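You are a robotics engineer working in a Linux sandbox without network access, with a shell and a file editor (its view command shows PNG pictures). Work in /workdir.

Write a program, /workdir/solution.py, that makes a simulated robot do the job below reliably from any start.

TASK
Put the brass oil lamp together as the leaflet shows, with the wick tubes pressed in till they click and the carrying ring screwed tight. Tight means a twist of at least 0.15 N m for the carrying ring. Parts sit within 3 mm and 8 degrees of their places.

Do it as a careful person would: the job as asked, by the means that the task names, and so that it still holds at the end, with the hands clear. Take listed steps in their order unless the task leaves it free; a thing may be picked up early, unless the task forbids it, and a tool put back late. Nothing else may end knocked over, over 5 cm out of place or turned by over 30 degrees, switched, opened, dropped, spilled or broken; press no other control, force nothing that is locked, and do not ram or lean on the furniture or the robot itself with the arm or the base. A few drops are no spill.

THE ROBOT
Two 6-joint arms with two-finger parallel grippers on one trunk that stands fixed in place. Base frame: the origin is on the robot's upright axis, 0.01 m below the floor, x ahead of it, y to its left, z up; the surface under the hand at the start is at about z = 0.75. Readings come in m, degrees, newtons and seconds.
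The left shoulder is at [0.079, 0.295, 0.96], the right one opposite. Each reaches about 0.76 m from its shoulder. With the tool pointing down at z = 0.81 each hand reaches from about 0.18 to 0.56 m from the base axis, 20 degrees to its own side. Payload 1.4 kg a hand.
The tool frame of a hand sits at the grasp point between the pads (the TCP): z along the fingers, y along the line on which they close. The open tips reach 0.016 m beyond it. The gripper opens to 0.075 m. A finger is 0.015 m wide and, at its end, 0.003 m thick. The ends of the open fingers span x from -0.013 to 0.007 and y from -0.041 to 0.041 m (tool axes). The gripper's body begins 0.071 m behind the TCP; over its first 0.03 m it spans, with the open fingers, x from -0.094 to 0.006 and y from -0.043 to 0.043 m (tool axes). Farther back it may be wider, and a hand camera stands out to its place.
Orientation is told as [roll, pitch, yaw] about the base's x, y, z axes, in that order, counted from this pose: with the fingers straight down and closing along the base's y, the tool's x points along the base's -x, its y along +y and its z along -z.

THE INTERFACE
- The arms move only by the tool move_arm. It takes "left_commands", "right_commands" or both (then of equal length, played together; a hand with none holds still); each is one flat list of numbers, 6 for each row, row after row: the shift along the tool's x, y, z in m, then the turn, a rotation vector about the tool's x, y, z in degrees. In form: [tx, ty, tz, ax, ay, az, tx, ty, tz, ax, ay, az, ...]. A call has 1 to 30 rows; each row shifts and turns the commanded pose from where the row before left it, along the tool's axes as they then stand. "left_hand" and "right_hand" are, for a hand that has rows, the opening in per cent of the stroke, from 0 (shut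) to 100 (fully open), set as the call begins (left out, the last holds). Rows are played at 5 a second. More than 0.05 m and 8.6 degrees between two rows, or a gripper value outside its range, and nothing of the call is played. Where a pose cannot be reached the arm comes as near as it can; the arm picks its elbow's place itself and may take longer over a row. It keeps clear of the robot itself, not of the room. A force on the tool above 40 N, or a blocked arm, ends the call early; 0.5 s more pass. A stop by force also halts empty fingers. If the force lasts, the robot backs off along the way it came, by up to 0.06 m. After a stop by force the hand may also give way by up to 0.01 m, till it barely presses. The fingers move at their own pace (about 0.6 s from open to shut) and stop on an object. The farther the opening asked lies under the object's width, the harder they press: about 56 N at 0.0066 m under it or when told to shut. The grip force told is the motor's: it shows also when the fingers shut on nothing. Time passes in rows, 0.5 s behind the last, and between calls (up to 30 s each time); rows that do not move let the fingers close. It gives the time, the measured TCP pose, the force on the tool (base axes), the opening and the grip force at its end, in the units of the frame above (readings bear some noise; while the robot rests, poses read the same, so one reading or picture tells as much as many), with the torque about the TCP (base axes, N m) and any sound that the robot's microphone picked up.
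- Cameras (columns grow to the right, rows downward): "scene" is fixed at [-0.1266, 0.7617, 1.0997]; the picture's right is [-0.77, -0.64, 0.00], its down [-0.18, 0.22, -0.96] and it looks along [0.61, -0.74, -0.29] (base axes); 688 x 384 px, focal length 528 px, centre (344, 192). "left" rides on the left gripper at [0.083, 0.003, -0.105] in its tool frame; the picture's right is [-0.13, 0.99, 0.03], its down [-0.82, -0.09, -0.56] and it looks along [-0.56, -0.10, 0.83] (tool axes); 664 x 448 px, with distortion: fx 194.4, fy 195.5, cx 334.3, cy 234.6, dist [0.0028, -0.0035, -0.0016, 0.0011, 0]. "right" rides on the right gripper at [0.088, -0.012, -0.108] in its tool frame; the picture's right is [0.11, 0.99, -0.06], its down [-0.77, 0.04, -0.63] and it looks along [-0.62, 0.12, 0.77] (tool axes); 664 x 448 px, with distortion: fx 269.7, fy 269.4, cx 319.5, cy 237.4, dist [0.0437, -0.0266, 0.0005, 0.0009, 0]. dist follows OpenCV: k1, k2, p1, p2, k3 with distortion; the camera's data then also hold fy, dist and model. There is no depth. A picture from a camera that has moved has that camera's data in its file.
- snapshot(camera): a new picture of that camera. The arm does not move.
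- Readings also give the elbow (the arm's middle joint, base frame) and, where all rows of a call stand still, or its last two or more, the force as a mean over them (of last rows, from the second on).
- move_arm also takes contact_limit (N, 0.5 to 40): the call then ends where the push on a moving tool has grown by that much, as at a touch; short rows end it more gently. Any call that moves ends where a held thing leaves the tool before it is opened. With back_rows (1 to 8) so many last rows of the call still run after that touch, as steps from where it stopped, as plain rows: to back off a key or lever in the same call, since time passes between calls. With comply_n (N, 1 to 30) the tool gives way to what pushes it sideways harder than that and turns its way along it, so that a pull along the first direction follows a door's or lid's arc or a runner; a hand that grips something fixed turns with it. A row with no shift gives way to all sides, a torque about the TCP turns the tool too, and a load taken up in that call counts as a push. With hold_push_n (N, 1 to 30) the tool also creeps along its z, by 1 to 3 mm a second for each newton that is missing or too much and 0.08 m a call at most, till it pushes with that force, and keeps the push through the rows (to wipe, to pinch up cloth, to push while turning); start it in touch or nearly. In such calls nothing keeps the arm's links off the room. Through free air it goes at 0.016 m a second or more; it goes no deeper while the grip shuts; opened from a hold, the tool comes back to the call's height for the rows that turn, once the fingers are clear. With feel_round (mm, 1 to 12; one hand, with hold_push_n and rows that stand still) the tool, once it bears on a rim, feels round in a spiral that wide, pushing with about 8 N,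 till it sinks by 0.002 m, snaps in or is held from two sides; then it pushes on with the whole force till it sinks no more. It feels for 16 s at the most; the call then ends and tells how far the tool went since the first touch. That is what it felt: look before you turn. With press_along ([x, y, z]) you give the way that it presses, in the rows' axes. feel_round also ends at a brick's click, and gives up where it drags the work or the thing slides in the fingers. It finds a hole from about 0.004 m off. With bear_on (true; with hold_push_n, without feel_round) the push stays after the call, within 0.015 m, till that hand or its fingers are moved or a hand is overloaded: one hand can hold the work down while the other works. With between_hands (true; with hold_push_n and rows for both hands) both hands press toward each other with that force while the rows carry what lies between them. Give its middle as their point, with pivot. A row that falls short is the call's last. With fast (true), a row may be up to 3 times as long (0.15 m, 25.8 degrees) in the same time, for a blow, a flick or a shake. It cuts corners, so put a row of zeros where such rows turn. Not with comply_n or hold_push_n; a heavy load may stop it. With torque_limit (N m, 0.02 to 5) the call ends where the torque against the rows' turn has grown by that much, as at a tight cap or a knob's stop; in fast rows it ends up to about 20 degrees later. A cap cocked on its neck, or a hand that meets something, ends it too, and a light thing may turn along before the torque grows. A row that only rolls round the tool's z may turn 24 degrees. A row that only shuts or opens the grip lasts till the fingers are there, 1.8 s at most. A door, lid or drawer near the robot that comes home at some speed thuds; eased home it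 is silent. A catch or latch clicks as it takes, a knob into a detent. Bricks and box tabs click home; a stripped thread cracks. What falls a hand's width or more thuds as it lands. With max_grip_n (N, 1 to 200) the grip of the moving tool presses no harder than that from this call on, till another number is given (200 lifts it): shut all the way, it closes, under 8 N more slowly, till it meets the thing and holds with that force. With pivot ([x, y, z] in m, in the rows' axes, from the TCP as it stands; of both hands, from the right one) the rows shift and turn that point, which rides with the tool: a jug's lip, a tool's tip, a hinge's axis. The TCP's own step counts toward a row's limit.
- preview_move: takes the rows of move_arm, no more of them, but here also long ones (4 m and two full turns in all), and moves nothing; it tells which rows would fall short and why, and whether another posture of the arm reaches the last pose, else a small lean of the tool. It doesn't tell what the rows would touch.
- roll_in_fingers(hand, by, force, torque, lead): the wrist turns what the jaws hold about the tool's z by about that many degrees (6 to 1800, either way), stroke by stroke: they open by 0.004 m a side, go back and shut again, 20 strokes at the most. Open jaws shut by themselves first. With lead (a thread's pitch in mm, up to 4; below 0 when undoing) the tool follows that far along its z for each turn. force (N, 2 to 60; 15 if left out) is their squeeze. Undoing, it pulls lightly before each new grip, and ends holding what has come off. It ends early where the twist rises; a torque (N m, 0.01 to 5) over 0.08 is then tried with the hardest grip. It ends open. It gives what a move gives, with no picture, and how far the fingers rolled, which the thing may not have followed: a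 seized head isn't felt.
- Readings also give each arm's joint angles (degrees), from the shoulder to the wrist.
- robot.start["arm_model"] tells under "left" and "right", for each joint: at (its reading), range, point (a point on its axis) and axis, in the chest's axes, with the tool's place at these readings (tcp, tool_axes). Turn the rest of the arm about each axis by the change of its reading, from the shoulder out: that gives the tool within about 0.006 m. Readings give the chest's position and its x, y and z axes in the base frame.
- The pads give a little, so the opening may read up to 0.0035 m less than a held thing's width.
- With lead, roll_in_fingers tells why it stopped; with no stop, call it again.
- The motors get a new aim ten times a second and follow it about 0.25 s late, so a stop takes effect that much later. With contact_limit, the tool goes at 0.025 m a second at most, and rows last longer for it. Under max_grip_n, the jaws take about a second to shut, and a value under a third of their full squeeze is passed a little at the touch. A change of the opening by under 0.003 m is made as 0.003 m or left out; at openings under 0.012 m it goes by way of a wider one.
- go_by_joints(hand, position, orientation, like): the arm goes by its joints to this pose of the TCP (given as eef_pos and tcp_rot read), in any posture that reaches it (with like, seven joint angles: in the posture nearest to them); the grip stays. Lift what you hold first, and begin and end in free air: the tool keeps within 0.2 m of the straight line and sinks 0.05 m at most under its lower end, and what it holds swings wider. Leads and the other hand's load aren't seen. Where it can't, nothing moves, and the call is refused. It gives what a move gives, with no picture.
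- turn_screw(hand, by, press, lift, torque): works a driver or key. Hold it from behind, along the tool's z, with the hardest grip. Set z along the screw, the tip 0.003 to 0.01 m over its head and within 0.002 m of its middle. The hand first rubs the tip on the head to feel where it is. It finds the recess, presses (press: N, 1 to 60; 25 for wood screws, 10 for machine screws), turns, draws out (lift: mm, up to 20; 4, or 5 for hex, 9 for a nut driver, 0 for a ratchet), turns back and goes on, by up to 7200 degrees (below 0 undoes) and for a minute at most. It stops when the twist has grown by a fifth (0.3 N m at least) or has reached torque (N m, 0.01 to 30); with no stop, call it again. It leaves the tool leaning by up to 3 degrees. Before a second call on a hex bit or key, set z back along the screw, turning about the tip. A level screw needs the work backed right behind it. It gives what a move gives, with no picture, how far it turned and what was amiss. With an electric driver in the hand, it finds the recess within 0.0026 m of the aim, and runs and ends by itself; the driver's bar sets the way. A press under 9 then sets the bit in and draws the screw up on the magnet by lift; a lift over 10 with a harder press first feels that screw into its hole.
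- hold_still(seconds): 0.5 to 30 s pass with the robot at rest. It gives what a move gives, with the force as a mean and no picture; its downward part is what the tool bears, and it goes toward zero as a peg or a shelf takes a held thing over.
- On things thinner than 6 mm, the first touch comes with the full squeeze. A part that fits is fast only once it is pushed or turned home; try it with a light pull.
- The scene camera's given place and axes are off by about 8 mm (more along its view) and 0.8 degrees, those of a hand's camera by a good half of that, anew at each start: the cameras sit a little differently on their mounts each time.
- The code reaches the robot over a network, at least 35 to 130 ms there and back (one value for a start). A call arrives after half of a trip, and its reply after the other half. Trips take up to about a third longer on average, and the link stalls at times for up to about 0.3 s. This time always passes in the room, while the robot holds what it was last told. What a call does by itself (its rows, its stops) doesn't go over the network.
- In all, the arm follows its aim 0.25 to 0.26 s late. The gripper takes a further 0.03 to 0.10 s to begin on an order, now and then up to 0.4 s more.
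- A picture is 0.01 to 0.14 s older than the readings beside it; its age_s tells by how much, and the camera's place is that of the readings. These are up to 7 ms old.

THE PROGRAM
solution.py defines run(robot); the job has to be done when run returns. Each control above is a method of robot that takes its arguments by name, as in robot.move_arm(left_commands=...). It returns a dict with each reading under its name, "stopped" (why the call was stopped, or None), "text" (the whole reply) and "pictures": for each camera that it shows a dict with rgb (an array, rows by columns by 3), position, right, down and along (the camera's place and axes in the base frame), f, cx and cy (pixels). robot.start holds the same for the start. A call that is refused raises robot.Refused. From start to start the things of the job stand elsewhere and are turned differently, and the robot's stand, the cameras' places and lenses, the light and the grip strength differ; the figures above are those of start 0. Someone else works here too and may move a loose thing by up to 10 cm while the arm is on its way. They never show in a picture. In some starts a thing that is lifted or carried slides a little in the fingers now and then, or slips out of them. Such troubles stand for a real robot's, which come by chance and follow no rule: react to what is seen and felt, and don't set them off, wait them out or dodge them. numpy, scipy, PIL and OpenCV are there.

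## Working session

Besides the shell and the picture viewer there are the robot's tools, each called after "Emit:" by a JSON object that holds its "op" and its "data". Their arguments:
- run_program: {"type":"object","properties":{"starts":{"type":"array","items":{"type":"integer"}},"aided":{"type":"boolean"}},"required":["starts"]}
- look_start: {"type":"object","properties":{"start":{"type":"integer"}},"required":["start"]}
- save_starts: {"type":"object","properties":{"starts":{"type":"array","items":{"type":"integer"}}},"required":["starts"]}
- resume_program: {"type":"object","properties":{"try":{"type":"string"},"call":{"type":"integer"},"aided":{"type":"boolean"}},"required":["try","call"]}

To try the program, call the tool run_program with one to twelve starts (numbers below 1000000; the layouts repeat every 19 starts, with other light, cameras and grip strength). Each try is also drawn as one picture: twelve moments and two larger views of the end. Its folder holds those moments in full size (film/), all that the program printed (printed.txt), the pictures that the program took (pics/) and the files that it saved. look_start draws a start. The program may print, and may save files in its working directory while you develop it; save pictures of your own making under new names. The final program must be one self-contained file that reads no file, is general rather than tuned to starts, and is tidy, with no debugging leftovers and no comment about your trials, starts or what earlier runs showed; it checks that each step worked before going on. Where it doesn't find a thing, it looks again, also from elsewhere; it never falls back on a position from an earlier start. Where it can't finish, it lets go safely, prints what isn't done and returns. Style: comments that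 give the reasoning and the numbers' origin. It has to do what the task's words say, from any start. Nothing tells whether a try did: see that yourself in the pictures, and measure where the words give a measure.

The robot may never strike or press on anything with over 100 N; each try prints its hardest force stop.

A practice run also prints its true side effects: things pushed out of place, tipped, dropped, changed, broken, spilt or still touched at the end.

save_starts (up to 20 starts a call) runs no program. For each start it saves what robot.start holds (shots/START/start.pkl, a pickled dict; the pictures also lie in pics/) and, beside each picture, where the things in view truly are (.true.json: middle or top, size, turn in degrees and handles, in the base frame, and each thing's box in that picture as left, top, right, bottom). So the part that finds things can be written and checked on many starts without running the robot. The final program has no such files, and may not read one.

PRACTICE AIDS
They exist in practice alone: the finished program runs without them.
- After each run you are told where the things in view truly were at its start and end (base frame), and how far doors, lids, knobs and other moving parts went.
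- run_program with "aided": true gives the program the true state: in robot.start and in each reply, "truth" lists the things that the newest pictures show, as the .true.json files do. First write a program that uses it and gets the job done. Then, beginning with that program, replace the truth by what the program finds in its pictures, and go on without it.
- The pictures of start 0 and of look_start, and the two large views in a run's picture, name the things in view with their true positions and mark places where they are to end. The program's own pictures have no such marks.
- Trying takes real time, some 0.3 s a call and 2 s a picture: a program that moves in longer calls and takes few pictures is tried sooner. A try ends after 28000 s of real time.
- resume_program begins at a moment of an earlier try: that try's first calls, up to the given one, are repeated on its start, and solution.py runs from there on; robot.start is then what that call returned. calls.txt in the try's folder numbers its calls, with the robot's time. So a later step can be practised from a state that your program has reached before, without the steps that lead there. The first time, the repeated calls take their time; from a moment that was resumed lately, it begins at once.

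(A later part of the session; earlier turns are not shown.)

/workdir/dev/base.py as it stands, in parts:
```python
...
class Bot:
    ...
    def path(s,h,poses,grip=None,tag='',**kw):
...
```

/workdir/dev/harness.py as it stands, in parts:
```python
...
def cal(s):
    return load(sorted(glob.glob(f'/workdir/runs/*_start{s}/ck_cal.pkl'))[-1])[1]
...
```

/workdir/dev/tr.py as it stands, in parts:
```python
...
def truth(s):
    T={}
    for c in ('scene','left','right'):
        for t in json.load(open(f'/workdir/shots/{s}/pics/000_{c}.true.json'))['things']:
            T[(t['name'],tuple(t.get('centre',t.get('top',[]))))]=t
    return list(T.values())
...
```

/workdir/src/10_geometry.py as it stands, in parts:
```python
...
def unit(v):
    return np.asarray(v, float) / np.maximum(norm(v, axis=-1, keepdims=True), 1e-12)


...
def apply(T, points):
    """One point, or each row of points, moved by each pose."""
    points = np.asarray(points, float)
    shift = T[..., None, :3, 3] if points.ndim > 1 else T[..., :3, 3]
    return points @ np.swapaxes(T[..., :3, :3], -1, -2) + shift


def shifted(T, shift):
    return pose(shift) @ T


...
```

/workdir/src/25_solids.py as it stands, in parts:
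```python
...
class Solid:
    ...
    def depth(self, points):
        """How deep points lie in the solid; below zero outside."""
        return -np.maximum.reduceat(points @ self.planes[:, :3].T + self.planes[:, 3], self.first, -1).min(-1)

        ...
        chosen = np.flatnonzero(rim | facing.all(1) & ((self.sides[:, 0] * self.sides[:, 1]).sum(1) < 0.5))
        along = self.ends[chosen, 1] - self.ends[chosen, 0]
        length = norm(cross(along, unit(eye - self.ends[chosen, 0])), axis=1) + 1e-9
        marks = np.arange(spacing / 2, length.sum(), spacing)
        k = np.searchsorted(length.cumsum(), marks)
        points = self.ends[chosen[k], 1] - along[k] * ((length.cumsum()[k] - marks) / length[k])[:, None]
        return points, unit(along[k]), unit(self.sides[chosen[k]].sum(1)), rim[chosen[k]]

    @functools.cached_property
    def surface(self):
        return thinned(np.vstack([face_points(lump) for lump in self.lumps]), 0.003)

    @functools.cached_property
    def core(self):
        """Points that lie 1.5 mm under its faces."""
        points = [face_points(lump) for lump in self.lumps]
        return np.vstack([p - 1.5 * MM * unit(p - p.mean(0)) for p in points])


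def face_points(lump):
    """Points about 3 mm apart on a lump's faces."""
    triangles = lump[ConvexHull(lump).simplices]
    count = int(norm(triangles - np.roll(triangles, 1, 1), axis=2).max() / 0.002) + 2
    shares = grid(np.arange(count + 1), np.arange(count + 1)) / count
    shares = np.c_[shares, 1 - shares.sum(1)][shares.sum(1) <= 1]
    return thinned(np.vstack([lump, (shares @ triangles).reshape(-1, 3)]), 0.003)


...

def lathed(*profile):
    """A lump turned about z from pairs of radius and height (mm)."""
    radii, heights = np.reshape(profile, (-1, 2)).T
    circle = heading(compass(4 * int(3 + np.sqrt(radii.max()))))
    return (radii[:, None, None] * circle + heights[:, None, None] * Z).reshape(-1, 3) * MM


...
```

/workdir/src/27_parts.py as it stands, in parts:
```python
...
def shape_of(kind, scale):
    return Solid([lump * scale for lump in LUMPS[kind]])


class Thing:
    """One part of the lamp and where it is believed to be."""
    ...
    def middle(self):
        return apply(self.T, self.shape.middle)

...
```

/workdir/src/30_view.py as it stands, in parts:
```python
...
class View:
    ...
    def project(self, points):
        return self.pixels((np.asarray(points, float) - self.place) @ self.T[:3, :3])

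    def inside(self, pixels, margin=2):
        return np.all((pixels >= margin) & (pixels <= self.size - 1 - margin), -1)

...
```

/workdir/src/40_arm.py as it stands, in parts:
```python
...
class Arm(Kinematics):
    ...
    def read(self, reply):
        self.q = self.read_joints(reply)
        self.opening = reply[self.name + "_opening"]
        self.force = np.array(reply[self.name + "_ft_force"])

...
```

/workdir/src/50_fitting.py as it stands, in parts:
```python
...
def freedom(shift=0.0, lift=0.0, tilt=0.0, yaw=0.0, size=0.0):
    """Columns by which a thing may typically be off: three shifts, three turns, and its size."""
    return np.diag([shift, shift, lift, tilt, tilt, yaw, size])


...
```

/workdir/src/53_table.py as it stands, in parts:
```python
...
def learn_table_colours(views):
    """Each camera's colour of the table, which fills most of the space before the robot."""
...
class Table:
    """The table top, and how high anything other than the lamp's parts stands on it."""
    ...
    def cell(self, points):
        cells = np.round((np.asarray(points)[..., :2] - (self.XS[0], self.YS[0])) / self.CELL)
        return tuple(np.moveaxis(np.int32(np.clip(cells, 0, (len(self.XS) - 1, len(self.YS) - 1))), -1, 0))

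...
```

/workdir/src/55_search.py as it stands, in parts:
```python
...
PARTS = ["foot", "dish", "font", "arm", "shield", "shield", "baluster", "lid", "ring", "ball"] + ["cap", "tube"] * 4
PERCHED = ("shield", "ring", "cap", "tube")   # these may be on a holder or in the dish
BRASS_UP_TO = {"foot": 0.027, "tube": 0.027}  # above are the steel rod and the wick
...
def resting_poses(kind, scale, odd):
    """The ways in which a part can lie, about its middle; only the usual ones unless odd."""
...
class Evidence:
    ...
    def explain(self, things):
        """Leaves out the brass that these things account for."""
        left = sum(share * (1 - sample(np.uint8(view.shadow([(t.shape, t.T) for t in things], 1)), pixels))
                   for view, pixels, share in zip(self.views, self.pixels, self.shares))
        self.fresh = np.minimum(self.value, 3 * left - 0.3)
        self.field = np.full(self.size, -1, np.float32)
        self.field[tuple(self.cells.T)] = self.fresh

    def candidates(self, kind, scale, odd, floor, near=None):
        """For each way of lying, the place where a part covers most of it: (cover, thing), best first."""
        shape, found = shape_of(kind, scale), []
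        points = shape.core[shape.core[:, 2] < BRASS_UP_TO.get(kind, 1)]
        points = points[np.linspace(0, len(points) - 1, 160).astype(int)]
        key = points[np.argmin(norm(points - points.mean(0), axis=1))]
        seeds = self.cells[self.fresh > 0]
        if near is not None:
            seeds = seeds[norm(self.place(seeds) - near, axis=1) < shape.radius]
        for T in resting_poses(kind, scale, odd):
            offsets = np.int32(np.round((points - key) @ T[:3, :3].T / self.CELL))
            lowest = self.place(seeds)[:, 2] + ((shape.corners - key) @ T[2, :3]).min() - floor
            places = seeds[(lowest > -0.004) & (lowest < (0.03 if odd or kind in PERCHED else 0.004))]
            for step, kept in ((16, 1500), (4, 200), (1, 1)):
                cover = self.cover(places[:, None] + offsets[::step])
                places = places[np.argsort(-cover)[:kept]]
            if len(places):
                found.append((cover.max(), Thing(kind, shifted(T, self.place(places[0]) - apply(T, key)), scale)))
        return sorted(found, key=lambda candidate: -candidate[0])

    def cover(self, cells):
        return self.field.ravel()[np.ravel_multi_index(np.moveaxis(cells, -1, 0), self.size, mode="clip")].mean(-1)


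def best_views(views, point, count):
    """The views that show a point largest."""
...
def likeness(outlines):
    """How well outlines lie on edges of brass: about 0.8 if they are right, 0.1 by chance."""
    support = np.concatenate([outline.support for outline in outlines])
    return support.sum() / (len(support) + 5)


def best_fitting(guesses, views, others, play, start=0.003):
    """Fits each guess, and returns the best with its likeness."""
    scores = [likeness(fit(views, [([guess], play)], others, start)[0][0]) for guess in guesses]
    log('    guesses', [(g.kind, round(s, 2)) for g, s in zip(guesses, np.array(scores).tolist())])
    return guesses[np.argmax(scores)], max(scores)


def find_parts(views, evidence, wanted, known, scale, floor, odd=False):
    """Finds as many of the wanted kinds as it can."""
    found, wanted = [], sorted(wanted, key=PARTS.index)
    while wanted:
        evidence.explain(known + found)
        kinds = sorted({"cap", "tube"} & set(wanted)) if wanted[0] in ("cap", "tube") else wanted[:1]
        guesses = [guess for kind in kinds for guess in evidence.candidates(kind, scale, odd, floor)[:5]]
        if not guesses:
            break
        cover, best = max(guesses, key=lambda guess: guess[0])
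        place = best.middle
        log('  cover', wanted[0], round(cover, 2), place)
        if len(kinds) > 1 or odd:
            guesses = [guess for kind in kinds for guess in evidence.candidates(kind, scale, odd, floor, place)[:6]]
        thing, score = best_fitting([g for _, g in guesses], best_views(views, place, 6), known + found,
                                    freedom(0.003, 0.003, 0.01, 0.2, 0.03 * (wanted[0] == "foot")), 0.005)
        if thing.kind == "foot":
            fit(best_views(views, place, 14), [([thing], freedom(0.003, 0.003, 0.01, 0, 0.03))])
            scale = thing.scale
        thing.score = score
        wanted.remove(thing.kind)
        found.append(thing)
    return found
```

```bash
cd /workdir && cat src/35_calibration.py dev/harness.py dev/s_survey.py dev/mod.py dev/t_d2.py dev/tr.py
```

```text
# ------------------------------------------------------------- calibration
# The readings are degrees off, but the room stands still: the errors are those
# with which the same features, seen from many postures, fall on the same spots.

def match_pair(a, b, tolerance, ratio):
    """Indices of features of two views that look alike and whose rays nearly meet."""
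    likeness = a.descriptors @ b.descriptors.T
    i, j = np.nonzero(likeness > 0.86)
    ra, rb = a.bearings[i] @ a.T[:3, :3].T, b.bearings[j] @ b.T[:3, :3].T
    line = unit(b.place - a.place)
    na, nb = cross(line, ra), cross(line, rb)
    miss = np.abs((na * rb).sum(1)) / np.sqrt((na ** 2 + nb ** 2).sum(1) / 2)
    parallax = np.arccos(np.clip(rb @ line, -1, 1)) - np.arccos(np.clip(ra @ line, -1, 1))
    keep = (miss < tolerance) & ((na * nb).sum(1) > 0) & (parallax > -tolerance) & ((ra * rb).sum(1) > 0.7)
    i, j = i[keep], j[keep]
    distance = np.sqrt(2 - 2 * np.minimum(likeness[i, j], 1))
    keep = np.ones(len(i), bool)
    for index in (i, j):   # tiles repeat: a match has to beat its rivals on both sides
        best, rival = np.full((2, max(likeness.shape)), 0.55)
        np.minimum.at(best, index, distance)
        np.minimum.at(rival, index, np.where(distance > best[index], distance, 1))
        keep &= distance < ratio * rival[index]
    return i[keep], j[keep]


def rows_to_sparse(values, columns, width):
    rows = np.repeat(np.arange(len(values)), values.shape[1])
    return sparse.csr_matrix((values.ravel(), (rows, columns.ravel())), shape=(len(values), width))


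def sighting_terms(places, axes, points, bearings):
    """Misses of points against their bearings, with derivatives by point and camera pose."""
    offset = points - places
    local = np.einsum("...ab,...a->...b", axes, offset)
    seen = local[:, :2] / local[:, 2:]
    by_local = np.concatenate([np.tile(np.eye(2), (len(seen), 1, 1)), -seen[..., None]], 2)
    by_point = by_local / local[:, 2, None, None] @ np.swapaxes(axes, -1, -2)
    by_pose = np.concatenate([-by_point, cross(by_point, offset[:, None])], 2)
    return seen - bearings[:, :2] / bearings[:, 2:], by_point, by_pose


class Landmarks:
    """Features of the room with their places, from which a hand's camera tells its pose."""

    # What the error model leaves unexplained in each joint (rad).
    LEFT_OVER = np.array([.0013, .0007, .0008, .001, .0011, .001])

    def __init__(self, views, rough):
        self.views = views
        self.arms = list(dict.fromkeys(v.arm for v in views))
        self.extra = np.zeros((len(views), 6))
        for view in views:
            if view.bearings is None:
                view.find_features()
        self.first = np.cumsum([0] + [len(v.blur) for v in views])
        self.owner = np.repeat(np.arange(len(views)), np.diff(self.first))
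        self.bearings = np.vstack([v.bearings for v in views])
        self.blur = np.concatenate([v.blur for v in views])
        if rough:   # two cameras, each up to 6 degrees off
            self.fit_pairs(self.match(0.14, 0.72), np.geomspace(0.08, 0.006, 20))
        pairs = self.match(0.02, 0.8)
        misses = self.fit_pairs(pairs, [0.01, 0.01] + [0.005] * 4)
        self.triangulate(pairs[np.abs(misses) < 0.005])
        self.adjust_bundle()
        self.descriptors = np.vstack([v.descriptors for v in views])[self.feature]

    def poses(self, features):
        T = np.array([v.T for v in self.views])[self.owner[features]]
        return T[:, :3, 3], T[:, :3, :3]

    def rays(self, features):
        places, axes = self.poses(features)
        return places, np.einsum("nab,nb->na", axes, self.bearings[features])

    def match(self, tolerance, ratio):
        pairs = [np.zeros((0, 2), int)]
        for (m, a), (n, b) in itertools.combinations(enumerate(self.views), 2):
            if 0.02 < norm(a.place - b.place) < 0.45:
                i, j = match_pair(a, b, tolerance, ratio)
                if len(i) >= 6:
                    pairs.append(np.c_[self.first[m] + i, self.first[n] + j])
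        pairs = np.vstack(pairs)
        if len(pairs) < 200:
            raise Failed("too few features in the pictures to calibrate the arms")
        return pairs

    def improve(self, hessian, gradient):
        """A Gauss-Newton step on the arms' errors, from the cost's derivatives by the views' poses."""
        count, spread = len(self.views), ERROR_SPREAD.ravel()
        shared = len(spread) * len(self.arms)
        D = np.zeros((count, 6, shared + 6 * count))
        for k, view in enumerate(self.views):
            _, by_errors, J = view.arm.camera_model(view.q, view.slack, self.extra[k])
            at = len(spread) * self.arms.index(view.arm)
            D[k, :, at:at + len(spread)] = by_errors * spread
            D[k, :, shared + 6 * k:shared + 6 * k + 6] = J * self.LEFT_OVER
        D = D.reshape(6 * count, -1)
        now = np.r_[np.ravel([(a.errors - ERROR_MEAN) / np.maximum(ERROR_SPREAD, 1e-9) for a in self.arms]),
                    np.ravel(self.extra / self.LEFT_OVER)]
        hessian, gradient = D.T @ hessian @ D + np.eye(len(now)), D.T @ gradient + now
        for k, arm in enumerate(self.arms):   # over the work, the fingertips are only some millimetres off
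            q = arm.inverse(hand_pose((0.38, arm.root[1] / 2, 0.82), 0, 0))
            camera, by_errors, _ = arm.camera_model(q, 0.0)
            tip = arm.true_pose(q)[:3, 3]
            by_errors[:, 6:12] = 0
            A = (by_errors[:3] + np.cross(by_errors[3:].T, tip - camera[:3, 3]).T) * spread / 0.003
            own = slice(k * len(spread), (k + 1) * len(spread))
            hessian[own, own] += A.T @ A
            gradient[own] += A.T @ (tip - arm.forward(q)[:3, 3]) / 0.003
        step = -np.linalg.solve(hessian, gradient)
        for arm, change in zip(self.arms, step[:shared].reshape((-1,) + ERROR_SPREAD.shape)):
            arm.errors = arm.errors + change * ERROR_SPREAD
        self.extra += step[shared:].reshape(-1, 6) * self.LEFT_OVER
        for view, extra in zip(self.views, self.extra):
            view.T = view.arm.camera_model(view.q, view.slack, extra)[0]
        return D @ step

    def fit_pairs(self, pairs, scales):
        """Makes the rays of matched features meet, heeding ever fewer that miss widely."""
        columns = (6 * self.owner[pairs][..., None] + np.arange(6)).reshape(-1, 12)
        for scale in scales:
            (pa, a), (pb, b) = self.rays(pairs[:, 0]), self.rays(pairs[:, 1])
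            line = pb - pa
            size = np.sqrt((cross(line, a) ** 2 + cross(line, b) ** 2).sum(1, keepdims=True) / 2)
            miss = (cross(a, b) * line).sum(1, keepdims=True) / size
            by_line = cross(a, b) / size - miss * line / (line ** 2).sum(1, keepdims=True)
            weight = 1 / (1 + (miss / scale) ** 2) / scale
            J = np.c_[-by_line, cross(a, cross(b, line)) / size, by_line, cross(b, cross(line, a)) / size]
            J = rows_to_sparse(J * weight, columns, 6 * len(self.views))
            self.improve((J.T @ J).toarray(), J.T @ (miss * weight)[:, 0])
        return miss[:, 0]

    def triangulate(self, pairs):
        links = sparse.csr_matrix((np.ones(len(pairs)), pairs.T), shape=(len(self.owner),) * 2)
        links = (links + links.T).tocsr()
        degree = np.diff(links.indptr)
        places, rays = self.rays(np.arange(len(degree)))
        free, points, tracks = degree > 0, [], []
        for seed in np.argsort(-degree)[:np.sum(degree > 1)]:
            if not free[seed]:
                continue
            track = links[seed].indices
            track = np.union1d(track, links[track].indices)
            track = track[free[track]]
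            across = np.eye(3) - rays[track, :, None] * rays[track, None]
            miss = np.zeros(len(track))
            for _ in range(6):
                weighted = across / (1 + (miss / 0.004) ** 2)[:, None, None]
                point = np.linalg.solve(weighted.sum(0) + 1e-10 * np.eye(3),
                                        np.einsum("nab,nb->a", weighted, places[track]))
                miss = norm(unit(point - places[track]) - rays[track], axis=1)
            track = track[miss < 0.008]
            if len(track) >= 3 and (rays[track] @ rays[track].T).min() < 0.99:
                free[track] = False
                points.append(point)
                tracks.append(track)
        if len(points) < 50:
            raise Failed("too few features in the pictures to calibrate the arms")
        self.points, self.feature = np.array(points), np.concatenate(tracks)
        self.point_of = np.repeat(np.arange(len(tracks)), [len(t) for t in tracks])

    def adjust_bundle(self):
        blur = self.blur[self.feature]
        pose_columns = np.repeat(6 * self.owner[self.feature, None] + np.arange(6), 2, 0)
        point_columns = np.repeat(3 * self.point_of[:, None] + np.arange(3), 2, 0)
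        count = len(self.points)
        for _ in range(6):
            miss, by_point, by_pose = sighting_terms(*self.poses(self.feature), self.points[self.point_of],
                                                     self.bearings[self.feature])
            weight = 1 / np.sqrt(blur ** 2 + (miss ** 2).sum(1) / 2)[:, None]
            by_point, by_pose, miss = by_point * weight[..., None], by_pose * weight[..., None], miss * weight
            A = rows_to_sparse(by_pose.reshape(-1, 6), pose_columns, 6 * len(self.views))
            B = rows_to_sparse(by_point.reshape(-1, 3), point_columns, 3 * count)
            blocks = np.tile(10 * np.eye(3), (count, 1, 1))
            np.add.at(blocks, self.point_of, np.swapaxes(by_point, 1, 2) @ by_point)
            self.doubt = np.linalg.inv(blocks)
            doubt = sparse.bsr_matrix((self.doubt, np.arange(count), np.arange(count + 1)))
            mixed, pull = A.T @ B, B.T @ miss.ravel()
            step = self.improve((A.T @ A - mixed @ doubt @ mixed.T).toarray(),
                                A.T @ miss.ravel() - mixed @ (doubt @ pull))
            self.points -= (doubt @ (pull + mixed.T @ step)).reshape(-1, 3)

    def locate(self, view):
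        """Corrects a new view's pose by the landmarks; returns the correction of each joint."""
        view.find_features()
        expected = unit(apply(inv(view.T), self.points))[self.point_of]
        near = cKDTree(expected).sparse_distance_matrix(cKDTree(view.bearings), 0.025, output_type="ndarray")
        likeness = (self.descriptors[near["i"]] * view.descriptors[near["j"]]).sum(1)
        near = near[np.argsort(-likeness)[:np.sum(likeness > 0.9)]]
        near = near[np.unique(near["j"], return_index=True)[1]]
        index, feature = self.point_of[near["i"]], near["j"]
        extra = np.zeros(6)
        for slackness in (8, 4, 2, 1.5, 1.5, 1.5) if len(index) >= 10 else ():
            T, _, J = view.arm.camera_model(view.q, view.slack, extra)
            miss, by_point, by_pose = sighting_terms(T[:3, 3], T[:3, :3], self.points[index], view.bearings[feature])
            variance = view.blur[feature] ** 2 + np.einsum("nia,nab,nib->n", by_point, self.doubt[index], by_point)
            weight = 1 / np.sqrt(variance) / (1 + (miss ** 2).sum(1) / variance / slackness ** 2)
            A = (by_pose * weight[:, None, None]).reshape(-1, 6) @ J
            prior = 1 / (1.5 * self.LEFT_OVER) ** 2
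            extra -= np.linalg.solve(A.T @ A + np.diag(prior), A.T @ (miss * weight[:, None]).ravel() + prior * extra)
        view.T = view.arm.camera_model(view.q, view.slack, extra)[0]
        view.support = len(index)
        return extra
import mod; from sol import *; import sys, sol, pickle, time, traceback, os
class Proxy:
    def __init__(s,robot,n=0): s._r=robot; s.n=n; s.start=robot.start; s.Refused=robot.Refused; s.last=robot.start; s.truth=robot.start.get('truth'); s.f=open('replies.pkl','ab')
    def __getattr__(s,name):
        f=getattr(s._r,name)
        def g(**k):
            r=f(**k); s.n+=1
            if 'left_eef_pos' in r: s.last=r
            if r.get('truth'): s.truth=r['truth']
            pickle.dump((s.n,name,k,{a:b for a,b in r.items() if a!='pictures'}),s.f); s.f.flush()
            odd={a:b for a,b in r.items() if not a.startswith(('left_','right_','chest','time_s','text','pictures','truth','arm_model','taken','left joints allow','right joints allow')) and b is not None}
            if odd: log('   ',name,odd)
            return r
        return g
P=[None]
def log(*a):
    p=P[0]
    with open('log.txt','a') as f: print('%d %.0fs'%(p.n,p.last['time_s']) if p else '',*a,file=f)
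sol.log=log
def begin(robot):
    P[0]=Proxy(robot); return P[0]
class Pick(pickle.Pickler):
    def persistent_id(s,o): return 'robot' if isinstance(o,Proxy) else None
class Unpick(pickle.Unpickler):
    def persistent_load(s,i): return P[0]
def dump(o,name):
    with open(name,'wb') as f: Pick(f).dump(o)
def load(name): return Unpick(open(name,'rb')).load()
def checkpoint(o,name): dump((P[0].n,o),f'ck_{name}.pkl'); log('checkpoint',name)
def resume(robot,path):
    begin(robot); n,o=load('/workdir/runs/'+path); P[0].n=n; return o
SURVEY=[(-22,-21,106,81,73,3),(-26,35,51,65,64,-72),(-11,33,54,78,95,-74),(29,38,51,84,123,-62),(41,30,50,78,89,-57),(15,19,84,76,124,-80),(-8,-9,122,14,113,-93),(27,7,97,62,133,-46),(59,-1,116,23,136,-60),(65,-25,110,81,123,52),(33,31,57,71,72,88),(48,19,74,83,124,92),(9,-3,110,24,62,96),(-2,-8,119,45,48,79),(-34,21,76,83,55,37)]
PARK=(-38,-5,97,78,90,0)
def replies(p):
    R=[];f=open(p,'rb')
    try:
        while 1: R.append(pickle.load(f))
    except EOFError: return R
import glob
def cal(s):
    return load(sorted(glob.glob(f'/workdir/runs/*_start{s}/ck_cal.pkl'))[-1])[1]
STARTS=(0,2,3,5,10,11,14,15,16,17,18)
import sys; sys.path.insert(0,'/workdir/dev')
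from harness import *
def run(robot):
    robot=begin(robot); rig=Rig(robot); V=[]
    for a in rig.arms:
        T=a.tool; a.glide(shifted(T,Z*max(0.005,1.01-T[2,3])),rest=0); a.follow(a.sweep(a.q,rad(PARK)))
    for a in rig.arms:
        for q in SURVEY+[PARK]:
            a.follow(a.sweep(a.q,rad(q)),rest=3); V.append(rig.look(a))
    rig.landmarks=Landmarks(V,True)
    rig.scene=View(robot.snapshot(camera='scene')['pictures']['scene'])
    checkpoint(rig,'cal')
"""Loads src/*.py into one module, as the built solution would be."""
import glob, sys, types, os
os.environ.setdefault('OPENBLAS_NUM_THREADS','1')
m=types.ModuleType('sol'); sys.modules['sol']=m
for f in sorted(glob.glob('/workdir/src/*.py')): exec(compile(open(f).read(),f,'exec'),m.__dict__)
m.np.set_printoptions(precision=4,suppress=True,linewidth=170); m.cv2.setNumThreads(1)
from rect import *; import tr
def compare(F,s):
    T=tr.truth(s); out=[]
    for t in F:
        c=min(T,key=lambda x:norm(np.array(x['centre'])-t.middle)); d=t.middle-c['centre']
        out.append('%s%s %.2f %s'%(t.kind,'/' if abs(t.T[2,2])<.7 else '',getattr(t,'score',0),('ok' if t.kind in c['name'] else 'WRONG '+c['name'])+('' if norm(d)<.009 else ' d%.0f'%(norm(d)*1e3)) if norm(d)<.02 else '? %s'%t.middle.round(3)))
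    return '; '.join(out)
if __name__=='__main__':
  for s in [int(a) for a in sys.argv[1:]] or STARTS:
    rig=cal(s); V=rig.landmarks.views; learn_table_colours(V); tb=Table(V); t=time.time(); log('START',s)
    ev=Evidence(V,np.array([.1,-.85,tb.z-.008]),np.array([.95,.85,tb.z+.09]),tb.holds); t1=time.time()-t
    F=find_parts(V,ev,[k for k,n in PARTS.items() for _ in range(n)],[],.98,tb.z)
    print(s,len(ev.cells),round(t1,1),round(time.time()-t,1),F[0].scale,compare(F,s))
import json,pickle,numpy as np
def truth(s):
    T={}
    for c in ('scene','left','right'):
        for t in json.load(open(f'/workdir/shots/{s}/pics/000_{c}.true.json'))['things']:
            T[(t['name'],tuple(t.get('centre',t.get('top',[]))))]=t
    return list(T.values())
def start(s): return pickle.load(open(f'/workdir/shots/{s}/start.pkl','rb'))
```

```bash
cd /workdir/dev && cat rect.py && sed -i 's/\[k for k,n in PARTS.items() for _ in range(n)\]/PARTS/' t_d2.py && rm -f log.txt && (python t_d2.py 0 14 2 10 11 > /tmp/a.txt 2>&1 & python t_d2.py 3 5 15 16 17 18 > /tmp/b.txt 2>&1; wait); cat /tmp/a.txt /tmp/b.txt
```

```text
from harness import *; from sheet import sheet
def rect(v,O,U,W,ur,wr,res=0.2,step=10,gamma=1.,lines=True,polys=()):
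    """picture v on the plane O+u*U+w*W (mm ranges), w upward"""
    u=np.arange(ur[0],ur[1],res); w=np.arange(wr[1],wr[0],-res)
    P=O+u[None,:,None]*U*MM+w[:,None,None]*W*MM
    px=v.project(P).astype(np.float32)
    im=cv2.remap(v.rgb[...,::-1],px[...,0],px[...,1],cv2.INTER_CUBIC)
    im=np.uint8(255*(im/255.)**gamma); o=im.copy()
    for k in range(int(np.ceil(ur[0]/step))*step,int(ur[1])+1,step):
        x=int(round((k-ur[0])/res)); cv2.line(o,(x,0),(x,len(w) if lines else 8),(255,255,0) if k else (0,0,255),1)
    for k in range(int(np.ceil(wr[0]/step))*step,int(wr[1])+1,step):
        y=int(round((wr[1]-k)/res)); cv2.line(o,(0,y),(len(u) if lines else 8,y),(255,255,0) if k else (0,0,255),1)
    im=cv2.addWeighted(im,.65,o,.35,0)
    for k in range(int(np.ceil(ur[0]/step))*step,int(ur[1])+1,step): cv2.putText(im,str(k),(int((k-ur[0])/res)+1,10),0,.33,(255,0,255),1)
    for k in range(int(np.ceil(wr[0]/step))*step,int(wr[1])+1,step): cv2.putText(im,str(k),(0,int((wr[1]-k)/res)-1),0,.33,(255,0,255),1)
    for p in polys:
        p=np.array(p,float); cv2.polylines(im,[np.int32(np.c_[(p[:,0]-ur[0])/res,(wr[1]-p[:,1])/res]*16)],False,(255,0,255),1,cv2.LINE_AA,4)
    return im
def side(v,p,ur,wr,res,**k):
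    d=p-v.place; return rect(v,p,unit(np.cross(d,Z)),Z,ur,wr,res,**k)
def overlay(v,things,size=470,pad=1.25,gamma=.7,centre=None,half=None):
    c=v.project(things[0].middle if centre is None else centre); px=v.project(apply(things[0].T,things[0].shape.corners))
    if centre is None: c=(px.min(0)+px.max(0))/2
    h=half or max(12,min(330,np.ptp(px,axis=0).max()/2*pad)); k=size/2/h
    M=np.array([[-k,0,size/2+k*c[0]],[0,-k,size/2+k*c[1]]])
    im=cv2.warpAffine(v.rgb[...,::-1],M,(size,size),flags=cv2.INTER_CUBIC); im=np.uint8(255*(im/255.)**gamma)
    for t in things:
        o=Outline(v,t,[(x.shape,x.T) for x in things],1)
        for p,out in zip(o.pixels@M[:,:2].T+M[:,2],o.outer): cv2.circle(im,tuple(np.int32(p*16)),18,(255,0,255) if out else (255,255,0),-1,cv2.LINE_AA,4)
    return im
def draw(v,things,k=1.4,mask=False):
    im=cv2.resize(v.rgb[...,::-1] if not mask else np.dstack([v.colour[...,0]//2,v.bare//3,v.colour[...,3]]),None,fx=k,fy=k,interpolation=cv2.INTER_CUBIC)
    for t in things:
        for p in Outline(v,t,[(x.shape,x.T) for x in things],1).pixels: cv2.circle(im,tuple(np.int32(((p+.5)*k-.5)*16)),8,(255,255,0),-1,cv2.LINE_AA,4)
    return im[::-1,::-1]
0 223717 2.7 11.4 1.005 foot 0.51 ok; dish 0.72 ok; font 0.41 ok; arm 0.57 ok; shield 0.56 ok; shield 0.54 ok; baluster 0.22 WRONG font lid d13; lid 0.08 WRONG ribbed ball; ring 0.54 ? [ 0.388 -0.337  0.797]; ball 0.31 WRONG brass baluster d12; cap 0.50 ok; cap 0.36 ok; cap 0.44 WRONG wick tube; cap 0.37 ok; tube/ 0.36 ok; tube/ 0.34 WRONG font lid d15; tube/ 0.44 ok; tube/ 0.46 ? [0.473 0.396 0.756]
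14 182270 2.1 11.4 0.994 foot 0.58 ok; dish 0.69 ok; font 0.43 ok; arm 0.53 ok; shield 0.48 ok; shield 0.16 WRONG brass baluster d13; baluster 0.55 ok; lid 0.80 ok; ring 0.25 WRONG brass shield; ball 0.40 ok; tube/ 0.34 ok; cap 0.31 ? [ 0.453 -0.305  0.766]; tube/ 0.39 ok; tube/ 0.39 ? [0.287 0.103 0.745]; cap 0.51 ok; tube/ 0.37 ok; cap 0.49 ok; cap 0.41 ok
2 214128 2.6 11.3 0.949 foot 0.52 ok; dish 0.69 ok; font 0.40 ok; arm 0.55 ok; shield 0.58 ok; shield 0.22 WRONG brass baluster; baluster 0.25 WRONG font lid d14; lid 0.01 WRONG ribbed ball; ring 0.55 ? [ 0.504 -0.331  0.774]; ball 0.19 WRONG brass baluster d19; cap 0.55 ok; cap 0.56 ok; cap/ 0.27 WRONG brass shield d13; cap 0.55 ok; tube/ 0.39 ok; tube/ 0.35 ok; tube/ 0.33 ? [0.431 0.178 0.738]; tube/ 0.30 WRONG snuffer cap d11
10 178541 2.0 10.9 0.974 foot 0.72 ok; dish 0.76 ok; font 0.42 ok; arm 0.53 ok; shield 0.21 WRONG brass baluster d16; shield 0.51 ok; baluster 0.64 ok; lid 0.83 ok; ring 0.59 ? [ 0.249 -0.441  0.778]; ball 0.26 ok; cap/ 0.22 WRONG brass shield d9; tube/ 0.46 ok; cap 0.51 ok; cap 0.50 ok; cap 0.57 ok; tube/ 0.30 ? [0.621 0.056 0.736]; tube/ 0.45 ? [ 0.595 -0.071  0.735]; tube/ 0.34 ok
11 150624 1.7 10.1 1.002 foot 0.61 ok; dish 0.52 ok; font 0.40 ok; arm 0.34 ok; shield 0.45 ok; shield 0.10 WRONG brass baluster d15; baluster 0.52 ok; lid 0.69 ok; ring 0.23 WRONG brass shield; ball 0.29 ok; cap 0.34 WRONG carrying ring d18; cap 0.36 ok; cap 0.36 ok; tube/ 0.23 ? [0.594 0.068 0.749]; cap 0.38 ? [0.638 0.114 0.755]; tube/ 0.26 ok; tube/ 0.18 ok; tube/ 0.22 ok
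3 196436 2.3 11.3 0.994 foot 0.59 ok; dish 0.80 ok; font 0.46 ok; arm 0.45 ok; shield 0.43 ok; shield 0.39 ok; baluster 0.66 ok; lid 0.82 ok; ring 0.42 ? [ 0.4   -0.41   0.789]; ball 0.44 ok; tube/ 0.34 ok; cap/ 0.29 WRONG wick tube; cap 0.38 ok; cap/ 0.34 ? [0.412 0.396 0.752]; tube/ 0.48 ok; cap 0.45 ok; tube/ 0.16 WRONG snuffer cap; tube/ 0.26 ? [ 0.75  -0.359  0.756]
5 155082 1.9 10.3 0.939 foot 0.58 ok; dish 0.77 ok; font 0.40 ok; arm 0.12 ? [ 0.308 -0.304  0.762]; shield 0.45 ok; shield 0.12 WRONG brass baluster d13; baluster 0.45 ok; lid 0.13 WRONG ribbed ball; ring 0.12 ? [0.725 0.03  0.796]; ball 0.27 WRONG font lid d11; tube/ 0.31 ok; cap 0.32 WRONG shade arm d13; tube/ 0.45 ok; tube/ 0.44 ? [0.325 0.102 0.753]; tube/ 0.41 ok; cap 0.66 ok; cap 0.55 ok; cap/ 0.46 ok d11
15 175662 2.1 10.8 0.961 foot 0.59 ok; dish 0.79 ok; font 0.39 ok; arm 0.58 ok; shield 0.48 ok; shield 0.14 WRONG brass baluster d13; baluster 0.11 WRONG font lid; lid 0.18 WRONG ribbed ball; ring 0.54 ? [ 0.326 -0.399  0.791]; ball 0.31 WRONG brass baluster d16; cap/ 0.24 WRONG brass shield d10; cap/ 0.38 WRONG wick tube; tube/ 0.36 ? [ 0.351 -0.009  0.755]; tube/ 0.39 ok; cap 0.44 ok; cap 0.53 ok; tube/ 0.36 WRONG font lid d15; tube/ 0.43 ok
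16 152281 1.8 9.8 0.981 foot 0.61 ok; dish 0.81 ok; font 0.50 ok; arm 0.41 ok; shield 0.46 ok; shield 0.43 ok; baluster 0.62 ok; lid 0.77 ok; ring 0.48 ? [ 0.339 -0.422  0.795]; ball 0.29 ok; tube/ 0.36 ok; cap/ 0.44 ok d9; cap 0.54 ok; cap 0.54 ok; cap 0.44 ok; tube/ 0.37 ? [0.539 0.228 0.754]; tube/ 0.31 ? [ 0.25  -0.06   0.757]; tube/ 0.34 ok
17 157951 1.7 9.8 0.955 foot 0.52 ok; dish 0.84 ok; font 0.47 ok; arm 0.45 ok; shield 0.59 ok; shield 0.52 ok; baluster 0.66 ok; lid 0.65 ok; ring 0.50 ? [ 0.387 -0.473  0.79 ]; ball 0.62 ok; cap 0.63 ok; cap 0.75 ok; cap 0.59 ok; cap 0.59 ok; tube/ 0.42 ok; tube/ 0.41 ok; tube/ 0.49 ok; tube/ 0.41 ? [0.541 0.007 0.751]
18 186858 2.0 11.1 0.974 foot 0.64 ok; dish 0.81 ok; font 0.50 ok; arm 0.49 ok; shield 0.64 ok; shield 0.58 ok; baluster 0.69 ok; lid 0.81 ok; ring 0.67 ? [ 0.35  -0.41   0.795]; ball 0.36 ok; cap/ 0.37 WRONG wick tube; tube/ 0.43 ? [0.243 0.288 0.758]; cap 0.47 ok; cap 0.56 ok; tube/ 0.41 ok; cap 0.45 ok; tube/ 0.53 ? [0.52  0.186 0.757]; tube/ 0.45 ? [0.535 0.253 0.755]
```

View /workdir/start0/pics/000_scene.png

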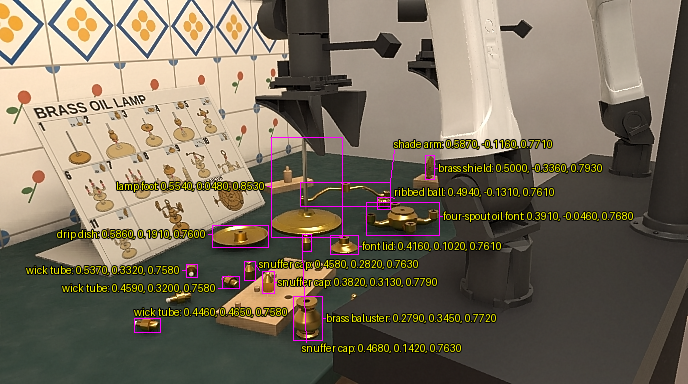

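```bash
cd /workdir/dev && cat > /tmp/q.py <<'E'
import sys; sys.path.insert(0,'/workdir/dev')
from rect import *; import tr
for s,n in ((0,'baluster'),(2,'baluster'),(15,'baluster'),(5,'arm')):
    rig=cal(s); V=rig.landmarks.views; learn_table_colours(V); tb=Table(V)
    t=[x for x in tr.truth(s) if n in x['name']][0]; c=np.array(t['centre'])
    print(s,t,tb.z,tb.margin[tb.cell(c)],[int(v.inside(v.project(c))) for v in V])
E
python /tmp/q.py; grep -A1 'cover baluster' log.txt | head -40
```

```text
0 {'name': 'brass baluster', 'centre': [0.279, 0.345, 0.772], 'size': [0.034, 0.034, 0.046], 'yaw': 50.0, 'tilt': 0, 'foot_top_z': [0.75, 0.795], 'box': [632, 125, 685, 159]} 0.75 0.070178344238091 [1, 0, 1, 1, 0, 1, 1, 1, 0, 1, 1, 1, 0, 1, 1, 1, 0, 1, 1, 0, 1, 0, 0, 0, 1, 0, 0, 0, 0, 0, 0, 0]
2 {'name': 'brass baluster', 'centre': [0.664, 0.429, 0.753], 'size': [0.032, 0.032, 0.043], 'yaw': -7.0, 'tilt': 0, 'foot_top_z': [0.731, 0.774], 'box': [625, 286, 657, 313]} 0.73 0.16918924315688633 [1, 1, 1, 1, 0, 1, 1, 1, 0, 1, 1, 1, 1, 1, 1, 1, 1, 1, 1, 0, 1, 0, 0, 0, 1, 1, 1, 0, 0, 0, 0, 0]
15 {'name': 'brass baluster', 'centre': [0.345, -0.096, 0.769], 'size': [0.032, 0.032, 0.044], 'yaw': 105.0, 'tilt': 0, 'foot_top_z': [0.747, 0.791], 'box': [391, 171, 415, 195]} 0.745 0.10111874208078342 [0, 1, 1, 1, 1, 0, 0, 1, 1, 1, 1, 0, 0, 0, 0, 0, 1, 1, 1, 1, 1, 1, 0, 1, 1, 1, 1, 1, 1, 1, 1, 1]
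5 {'name': 'shade arm', 'centre': [0.532, -0.082, 0.765], 'size': [0.192, 0.019, 0.04], 'yaw': 95.0, 'tilt': 0, 'foot_top_z': [0.745, 0.785], 'box': [296, 235, 353, 252]} 0.745 0.2198294793698061 [1, 1, 1, 1, 1, 1, 0, 1, 1, 1, 1, 0, 1, 1, 0, 0, 1, 1, 1, 1, 1, 1, 1, 1, 1, 1, 1, 1, 1, 1, 1, 1]
   cover baluster 0.83 [0.5814 0.2542 0.7652]
     guesses [('baluster', 0.66)]
--
   cover baluster 0.26 [0.4057 0.1012 0.7701]
     guesses [('baluster', 0.22)]
--
   cover baluster -0.15 [ 0.2975 -0.2213  0.768 ]
     guesses [('baluster', 0.45)]
--
   cover baluster 0.32 [0.6014 0.0067 0.7602]
     guesses [('baluster', 0.55)]
--
   cover baluster 0.43 [ 0.2985 -0.1801  0.7631]
     guesses [('baluster', 0.11)]
--
   cover baluster 0.34 [0.5408 0.0979 0.7481]
     guesses [('baluster', 0.25)]
--
   cover baluster 0.41 [ 0.3179 -0.0862  0.7705]
     guesses [('baluster', 0.62)]
--
   cover baluster 0.31 [ 0.5861 -0.215   0.7498]
     guesses [('cap', 0.54), ('cap', 0.29), ('cap', 0.23), ('cap', 0.29), ('cap', 0.24), ('cap', 0.27), ('tube', 0.23), ('tube', 0.17), ('tube', 0.2), ('tube', 0.2), ('tube', 0.22), ('tube', 0.2)]
--
   cover baluster 0.93 [0.624  0.2062 0.7632]
     guesses [('baluster', 0.66)]
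--
   cover baluster 0.12 [0.4348 0.3704 0.7654]
     guesses [('baluster', 0.52)]
--
   cover baluster 0.86 [0.5111 0.1225 0.7698]
     guesses [('baluster', 0.69)]
```

```bash
cd /workdir && python - <<'E'
import re
p='src/55_search.py'; s=open(p).read()
a=s.index('    def candidates('); b=s.index('    def cover(')
s=s[:a]+'''    def candidates(self, kind, scale, odd, floor):
        """Poses in which a part is filled by it and not surrounded by it: pairs of merit and thing."""
        shape, found = shape_of(kind, scale), []
        core = shape.layer(-1.5 * MM)
        core, halo = picked(core[core[:, 2] < BRASS_UP_TO.get(kind, 1)], 160), picked(shape.layer(6 * MM), 80)
        key = core[np.argmin(norm(core - core.mean(0), axis=1))]
        seeds = self.cells[self.fresh > -0.2]
        for T in resting_poses(kind, scale, odd):
            inner, outer = (np.int32(np.round((points - key) @ T[:3, :3].T / self.CELL)) for points in (core, halo))
            lowest = self.place(seeds)[:, 2] + ((shape.corners - key) @ T[2, :3]).min() - floor
            places = seeds[(lowest > -0.007) & (lowest < (0.03 if odd or kind in PERCHED else 0.007))]
            for step, kept in ((16, 4000), (4, 1000)):
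                places = places[np.argsort(-self.cover(places[:, None] + inner[::step]))[:kept]]
            merit = self.cover(places[:, None] + inner) - 0.7 * self.cover(places[:, None] + outer)
            for _ in range(4 if len(places) else 0):
                best = places[np.argmax(merit)]
                found.append((merit.max(), Thing(kind, shifted(T, self.place(best) - apply(T, key)), scale)))
                merit[norm(places - best, axis=1) * self.CELL < shape.radius] = -9
        return found

'''+s[b:]
a=s.index('def best_fitting(')
s=s[:a]+'''def best_fitting(guesses, views, others, play, start=0.003):
    """Fits each guess, and returns the best likeness with its thing."""
    scores = [likeness(fit(views, [([guess], play)], others, start)[0][0]) for guess in guesses]
    log('    guesses', guesses[0].middle.round(3), [(g.kind, round(s, 2)) for g, s in zip(guesses, np.array(scores).tolist())])
    return max(scores), guesses[np.argmax(scores)]


def find_part(views, evidence, kinds, known, scale, floor, odd=False):
    """The best match for one of these kinds in the brass that is left; None if none is good."""
    evidence.explain(known)
    ranked = [pair for kind in kinds for pair in evidence.candidates(kind, scale, odd, floor)]
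    guesses = [guess for _, guess in sorted(ranked, key=lambda pair: -pair[0])]
    best, found = 0.2, None
    for _ in range(4):
        if guesses and best < 0.4:
            place, radius = guesses[0].middle, min(guesses[0].shape.radius, 0.03)
            here = [guess for guess in guesses if norm(guess.middle - place) < radius]
            guesses = [guess for guess in guesses if guess not in here]
            here = [guess for kind in kinds for guess in [g for g in here if g.kind == kind][:4]]
            play = freedom(0.003, 0.003, 0.01, 0.2, 0.03 * (kinds == ["foot"]))
            score, thing = best_fitting(here, best_views(views, place, 6), known, play, 0.005)
            if score > best:
                best, found = score, thing
    if found:
        found.score = best
    return found


def find_parts(views, evidence, wanted, known, scale, floor, odd=False):
    """Finds as many of the wanted kinds as it can."""
    found, wanted = [], sorted(wanted, key=PARTS.index)
    while wanted:
        kinds = sorted({"cap", "tube"} & set(wanted)) if wanted[0] in ("cap", "tube") else wanted[:1]
        thing = find_part(views, evidence, kinds, known + found, scale, floor, odd)
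        wanted.remove(thing.kind if thing else kinds[0])
        if thing:
            if thing.kind == "foot":
                fit(best_views(views, thing.middle, 14), [([thing], freedom(0.003, 0.003, 0.01, 0, 0.03))])
                scale = thing.scale
            found.append(thing)
    return found
'''
open(p,'w').write(s)
p='src/25_solids.py'; s=open(p).read()
a=s.index('    @functools.cached_property\n    def core'); b=s.index('def face_points')
s=s[:a]+'''    @functools.cache
    def layer(self, gap):
        """Points that lie about this far off its faces, or under them."""
        points = np.vstack([p + gap * unit(p - p.mean(0)) for p in map(face_points, self.lumps)])
        return points[self.depth(points) < -gap / 2] if gap > 0 else points


'''+s[b:]
s=s.replace('''def lathed(''','''def picked(points, count):
    return points[np.linspace(0, len(points) - 1, count).astype(int)]


def lathed(''',1)
open(p,'w').write(s)
E
cd dev; sed -i "s/out.append('%s%s %.2f %s'/out.append('%s%s %.2f%s'/; s/('ok' if t.kind/('' if t.kind/; s/else 'WRONG '/else ' WRONG '/; s/else '? %s'%t.middle.round(3)/else ' ?'/" t_d2.py
rm -f log.txt && (python t_d2.py 0 14 2 10 11 > /tmp/a.txt 2>&1 & python t_d2.py 3 5 15 16 17 18 > /tmp/b.txt 2>&1; wait); cat /tmp/a.txt /tmp/b.txt
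```

```text
0 223717 2.9 18.4 1.005 foot 0.54; dish 0.71; font 0.41; arm 0.57; shield 0.54; shield 0.57; baluster 0.42; lid 0.79; ring 0.54 ?; ball 0.32; cap 0.50; cap 0.61; cap 0.45 WRONG wick tube; tube/ 0.47; tube/ 0.46 ?; cap 0.37; tube/ 0.48 ?; tube/ 0.36
14 182270 2.0 18.9 0.994 foot 0.58; dish 0.69; font 0.43; arm 0.53; shield 0.49; shield 0.46; baluster 0.58; lid 0.80; ring 0.47 ?; ball 0.40; cap 0.51; cap 0.50; tube/ 0.39 ?; cap 0.42; tube/ 0.39; tube/ 0.37 WRONG snuffer cap; cap/ 0.50 ?; tube/ 0.37
2 214128 2.5 14.1 0.949 foot 0.52; dish 0.69; font 0.39; arm 0.55; shield 0.58; shield 0.51; baluster 0.63; lid 0.77; ring 0.55 ?; ball 0.26 WRONG wick tube; cap 0.55; cap 0.55; cap 0.56; cap 0.51; tube/ 0.39; tube/ 0.36 ?; tube/ 0.34
10 178541 1.9 13.3 0.974 foot 0.72; dish 0.77; font 0.42; arm 0.53; shield 0.46; shield 0.44; baluster 0.66; lid 0.85; ring 0.59 ?; ball 0.26; cap 0.51; tube/ 0.45; cap 0.50; cap 0.55; cap/ 0.59 ?; tube/ 0.29 ?; tube/ 0.25; tube/ 0.22 ?
11 150624 1.6 16.5 1.002 foot 0.60; dish 0.52; font 0.40; arm 0.31; shield 0.45; shield 0.35; baluster 0.52; lid 0.69; ring 0.37; ball 0.28; cap 0.38 ?; cap 0.35; cap 0.35; cap 0.32 ?; tube/ 0.22; tube/ 0.21; tube/ 0.20 WRONG shade arm d18
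3 196436 2.2 18.7 0.994 foot 0.59; dish 0.80; font 0.47; arm 0.45; shield 0.42; shield 0.39; baluster 0.66; lid 0.82; ring 0.42 ?; ball 0.45; cap 0.38; cap 0.45; tube/ 0.47; cap/ 0.34 ?; tube/ 0.34; cap/ 0.29 WRONG wick tube; tube/ 0.26 ?; tube/ 0.46 ?
5 155082 1.8 14.7 0.939 foot 0.58; dish 0.77; font 0.40; arm 0.38; shield 0.45; shield 0.38; baluster 0.48; lid 0.68; ring 0.60 ?; ball 0.57; tube/ 0.45; tube/ 0.44 ?; cap 0.67; tube/ 0.41; cap 0.56; cap 0.57; cap 0.61; tube/ 0.49 ?
15 175662 1.9 17.4 0.961 foot 0.60; dish 0.78; font 0.39; arm 0.58; shield 0.48; shield 0.50; baluster 0.59; lid 0.73; ring 0.54 ?; ball 0.44; cap 0.44; cap 0.53; cap 0.49; tube/ 0.39; cap 0.43; tube/ 0.38; tube/ 0.53 ?; tube/ 0.36 ?
16 152281 1.6 12.3 0.981 foot 0.61; dish 0.81; font 0.50; arm 0.42; shield 0.45; shield 0.43; baluster 0.62; lid 0.77; ring 0.48 ?; ball 0.30; cap 0.57; cap/ 0.47; cap 0.53; cap 0.43; tube/ 0.53 ?; tube/ 0.53 ?; tube/ 0.36; tube/ 0.34
17 157951 1.7 11.5 0.956 foot 0.52; dish 0.84; font 0.46; arm 0.45; shield 0.51; shield 0.60; baluster 0.67; lid 0.66; ring 0.51 ?; ball 0.64; cap 0.62; cap 0.76; cap 0.59; cap 0.62; tube/ 0.48; tube/ 0.58 ?; tube/ 0.45 ?; tube/ 0.63 ?
18 186858 2.0 14.0 0.975 foot 0.65; dish 0.82; font 0.51; arm 0.49; shield 0.58; shield 0.67; baluster 0.70; lid 0.81; ring 0.66 ?; ball 0.35; cap 0.50; tube/ 0.45 ?; cap 0.58; tube/ 0.43; cap 0.46; cap/ 0.59 ?; tube/ 0.61 ?; tube/ 0.44 ?
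```

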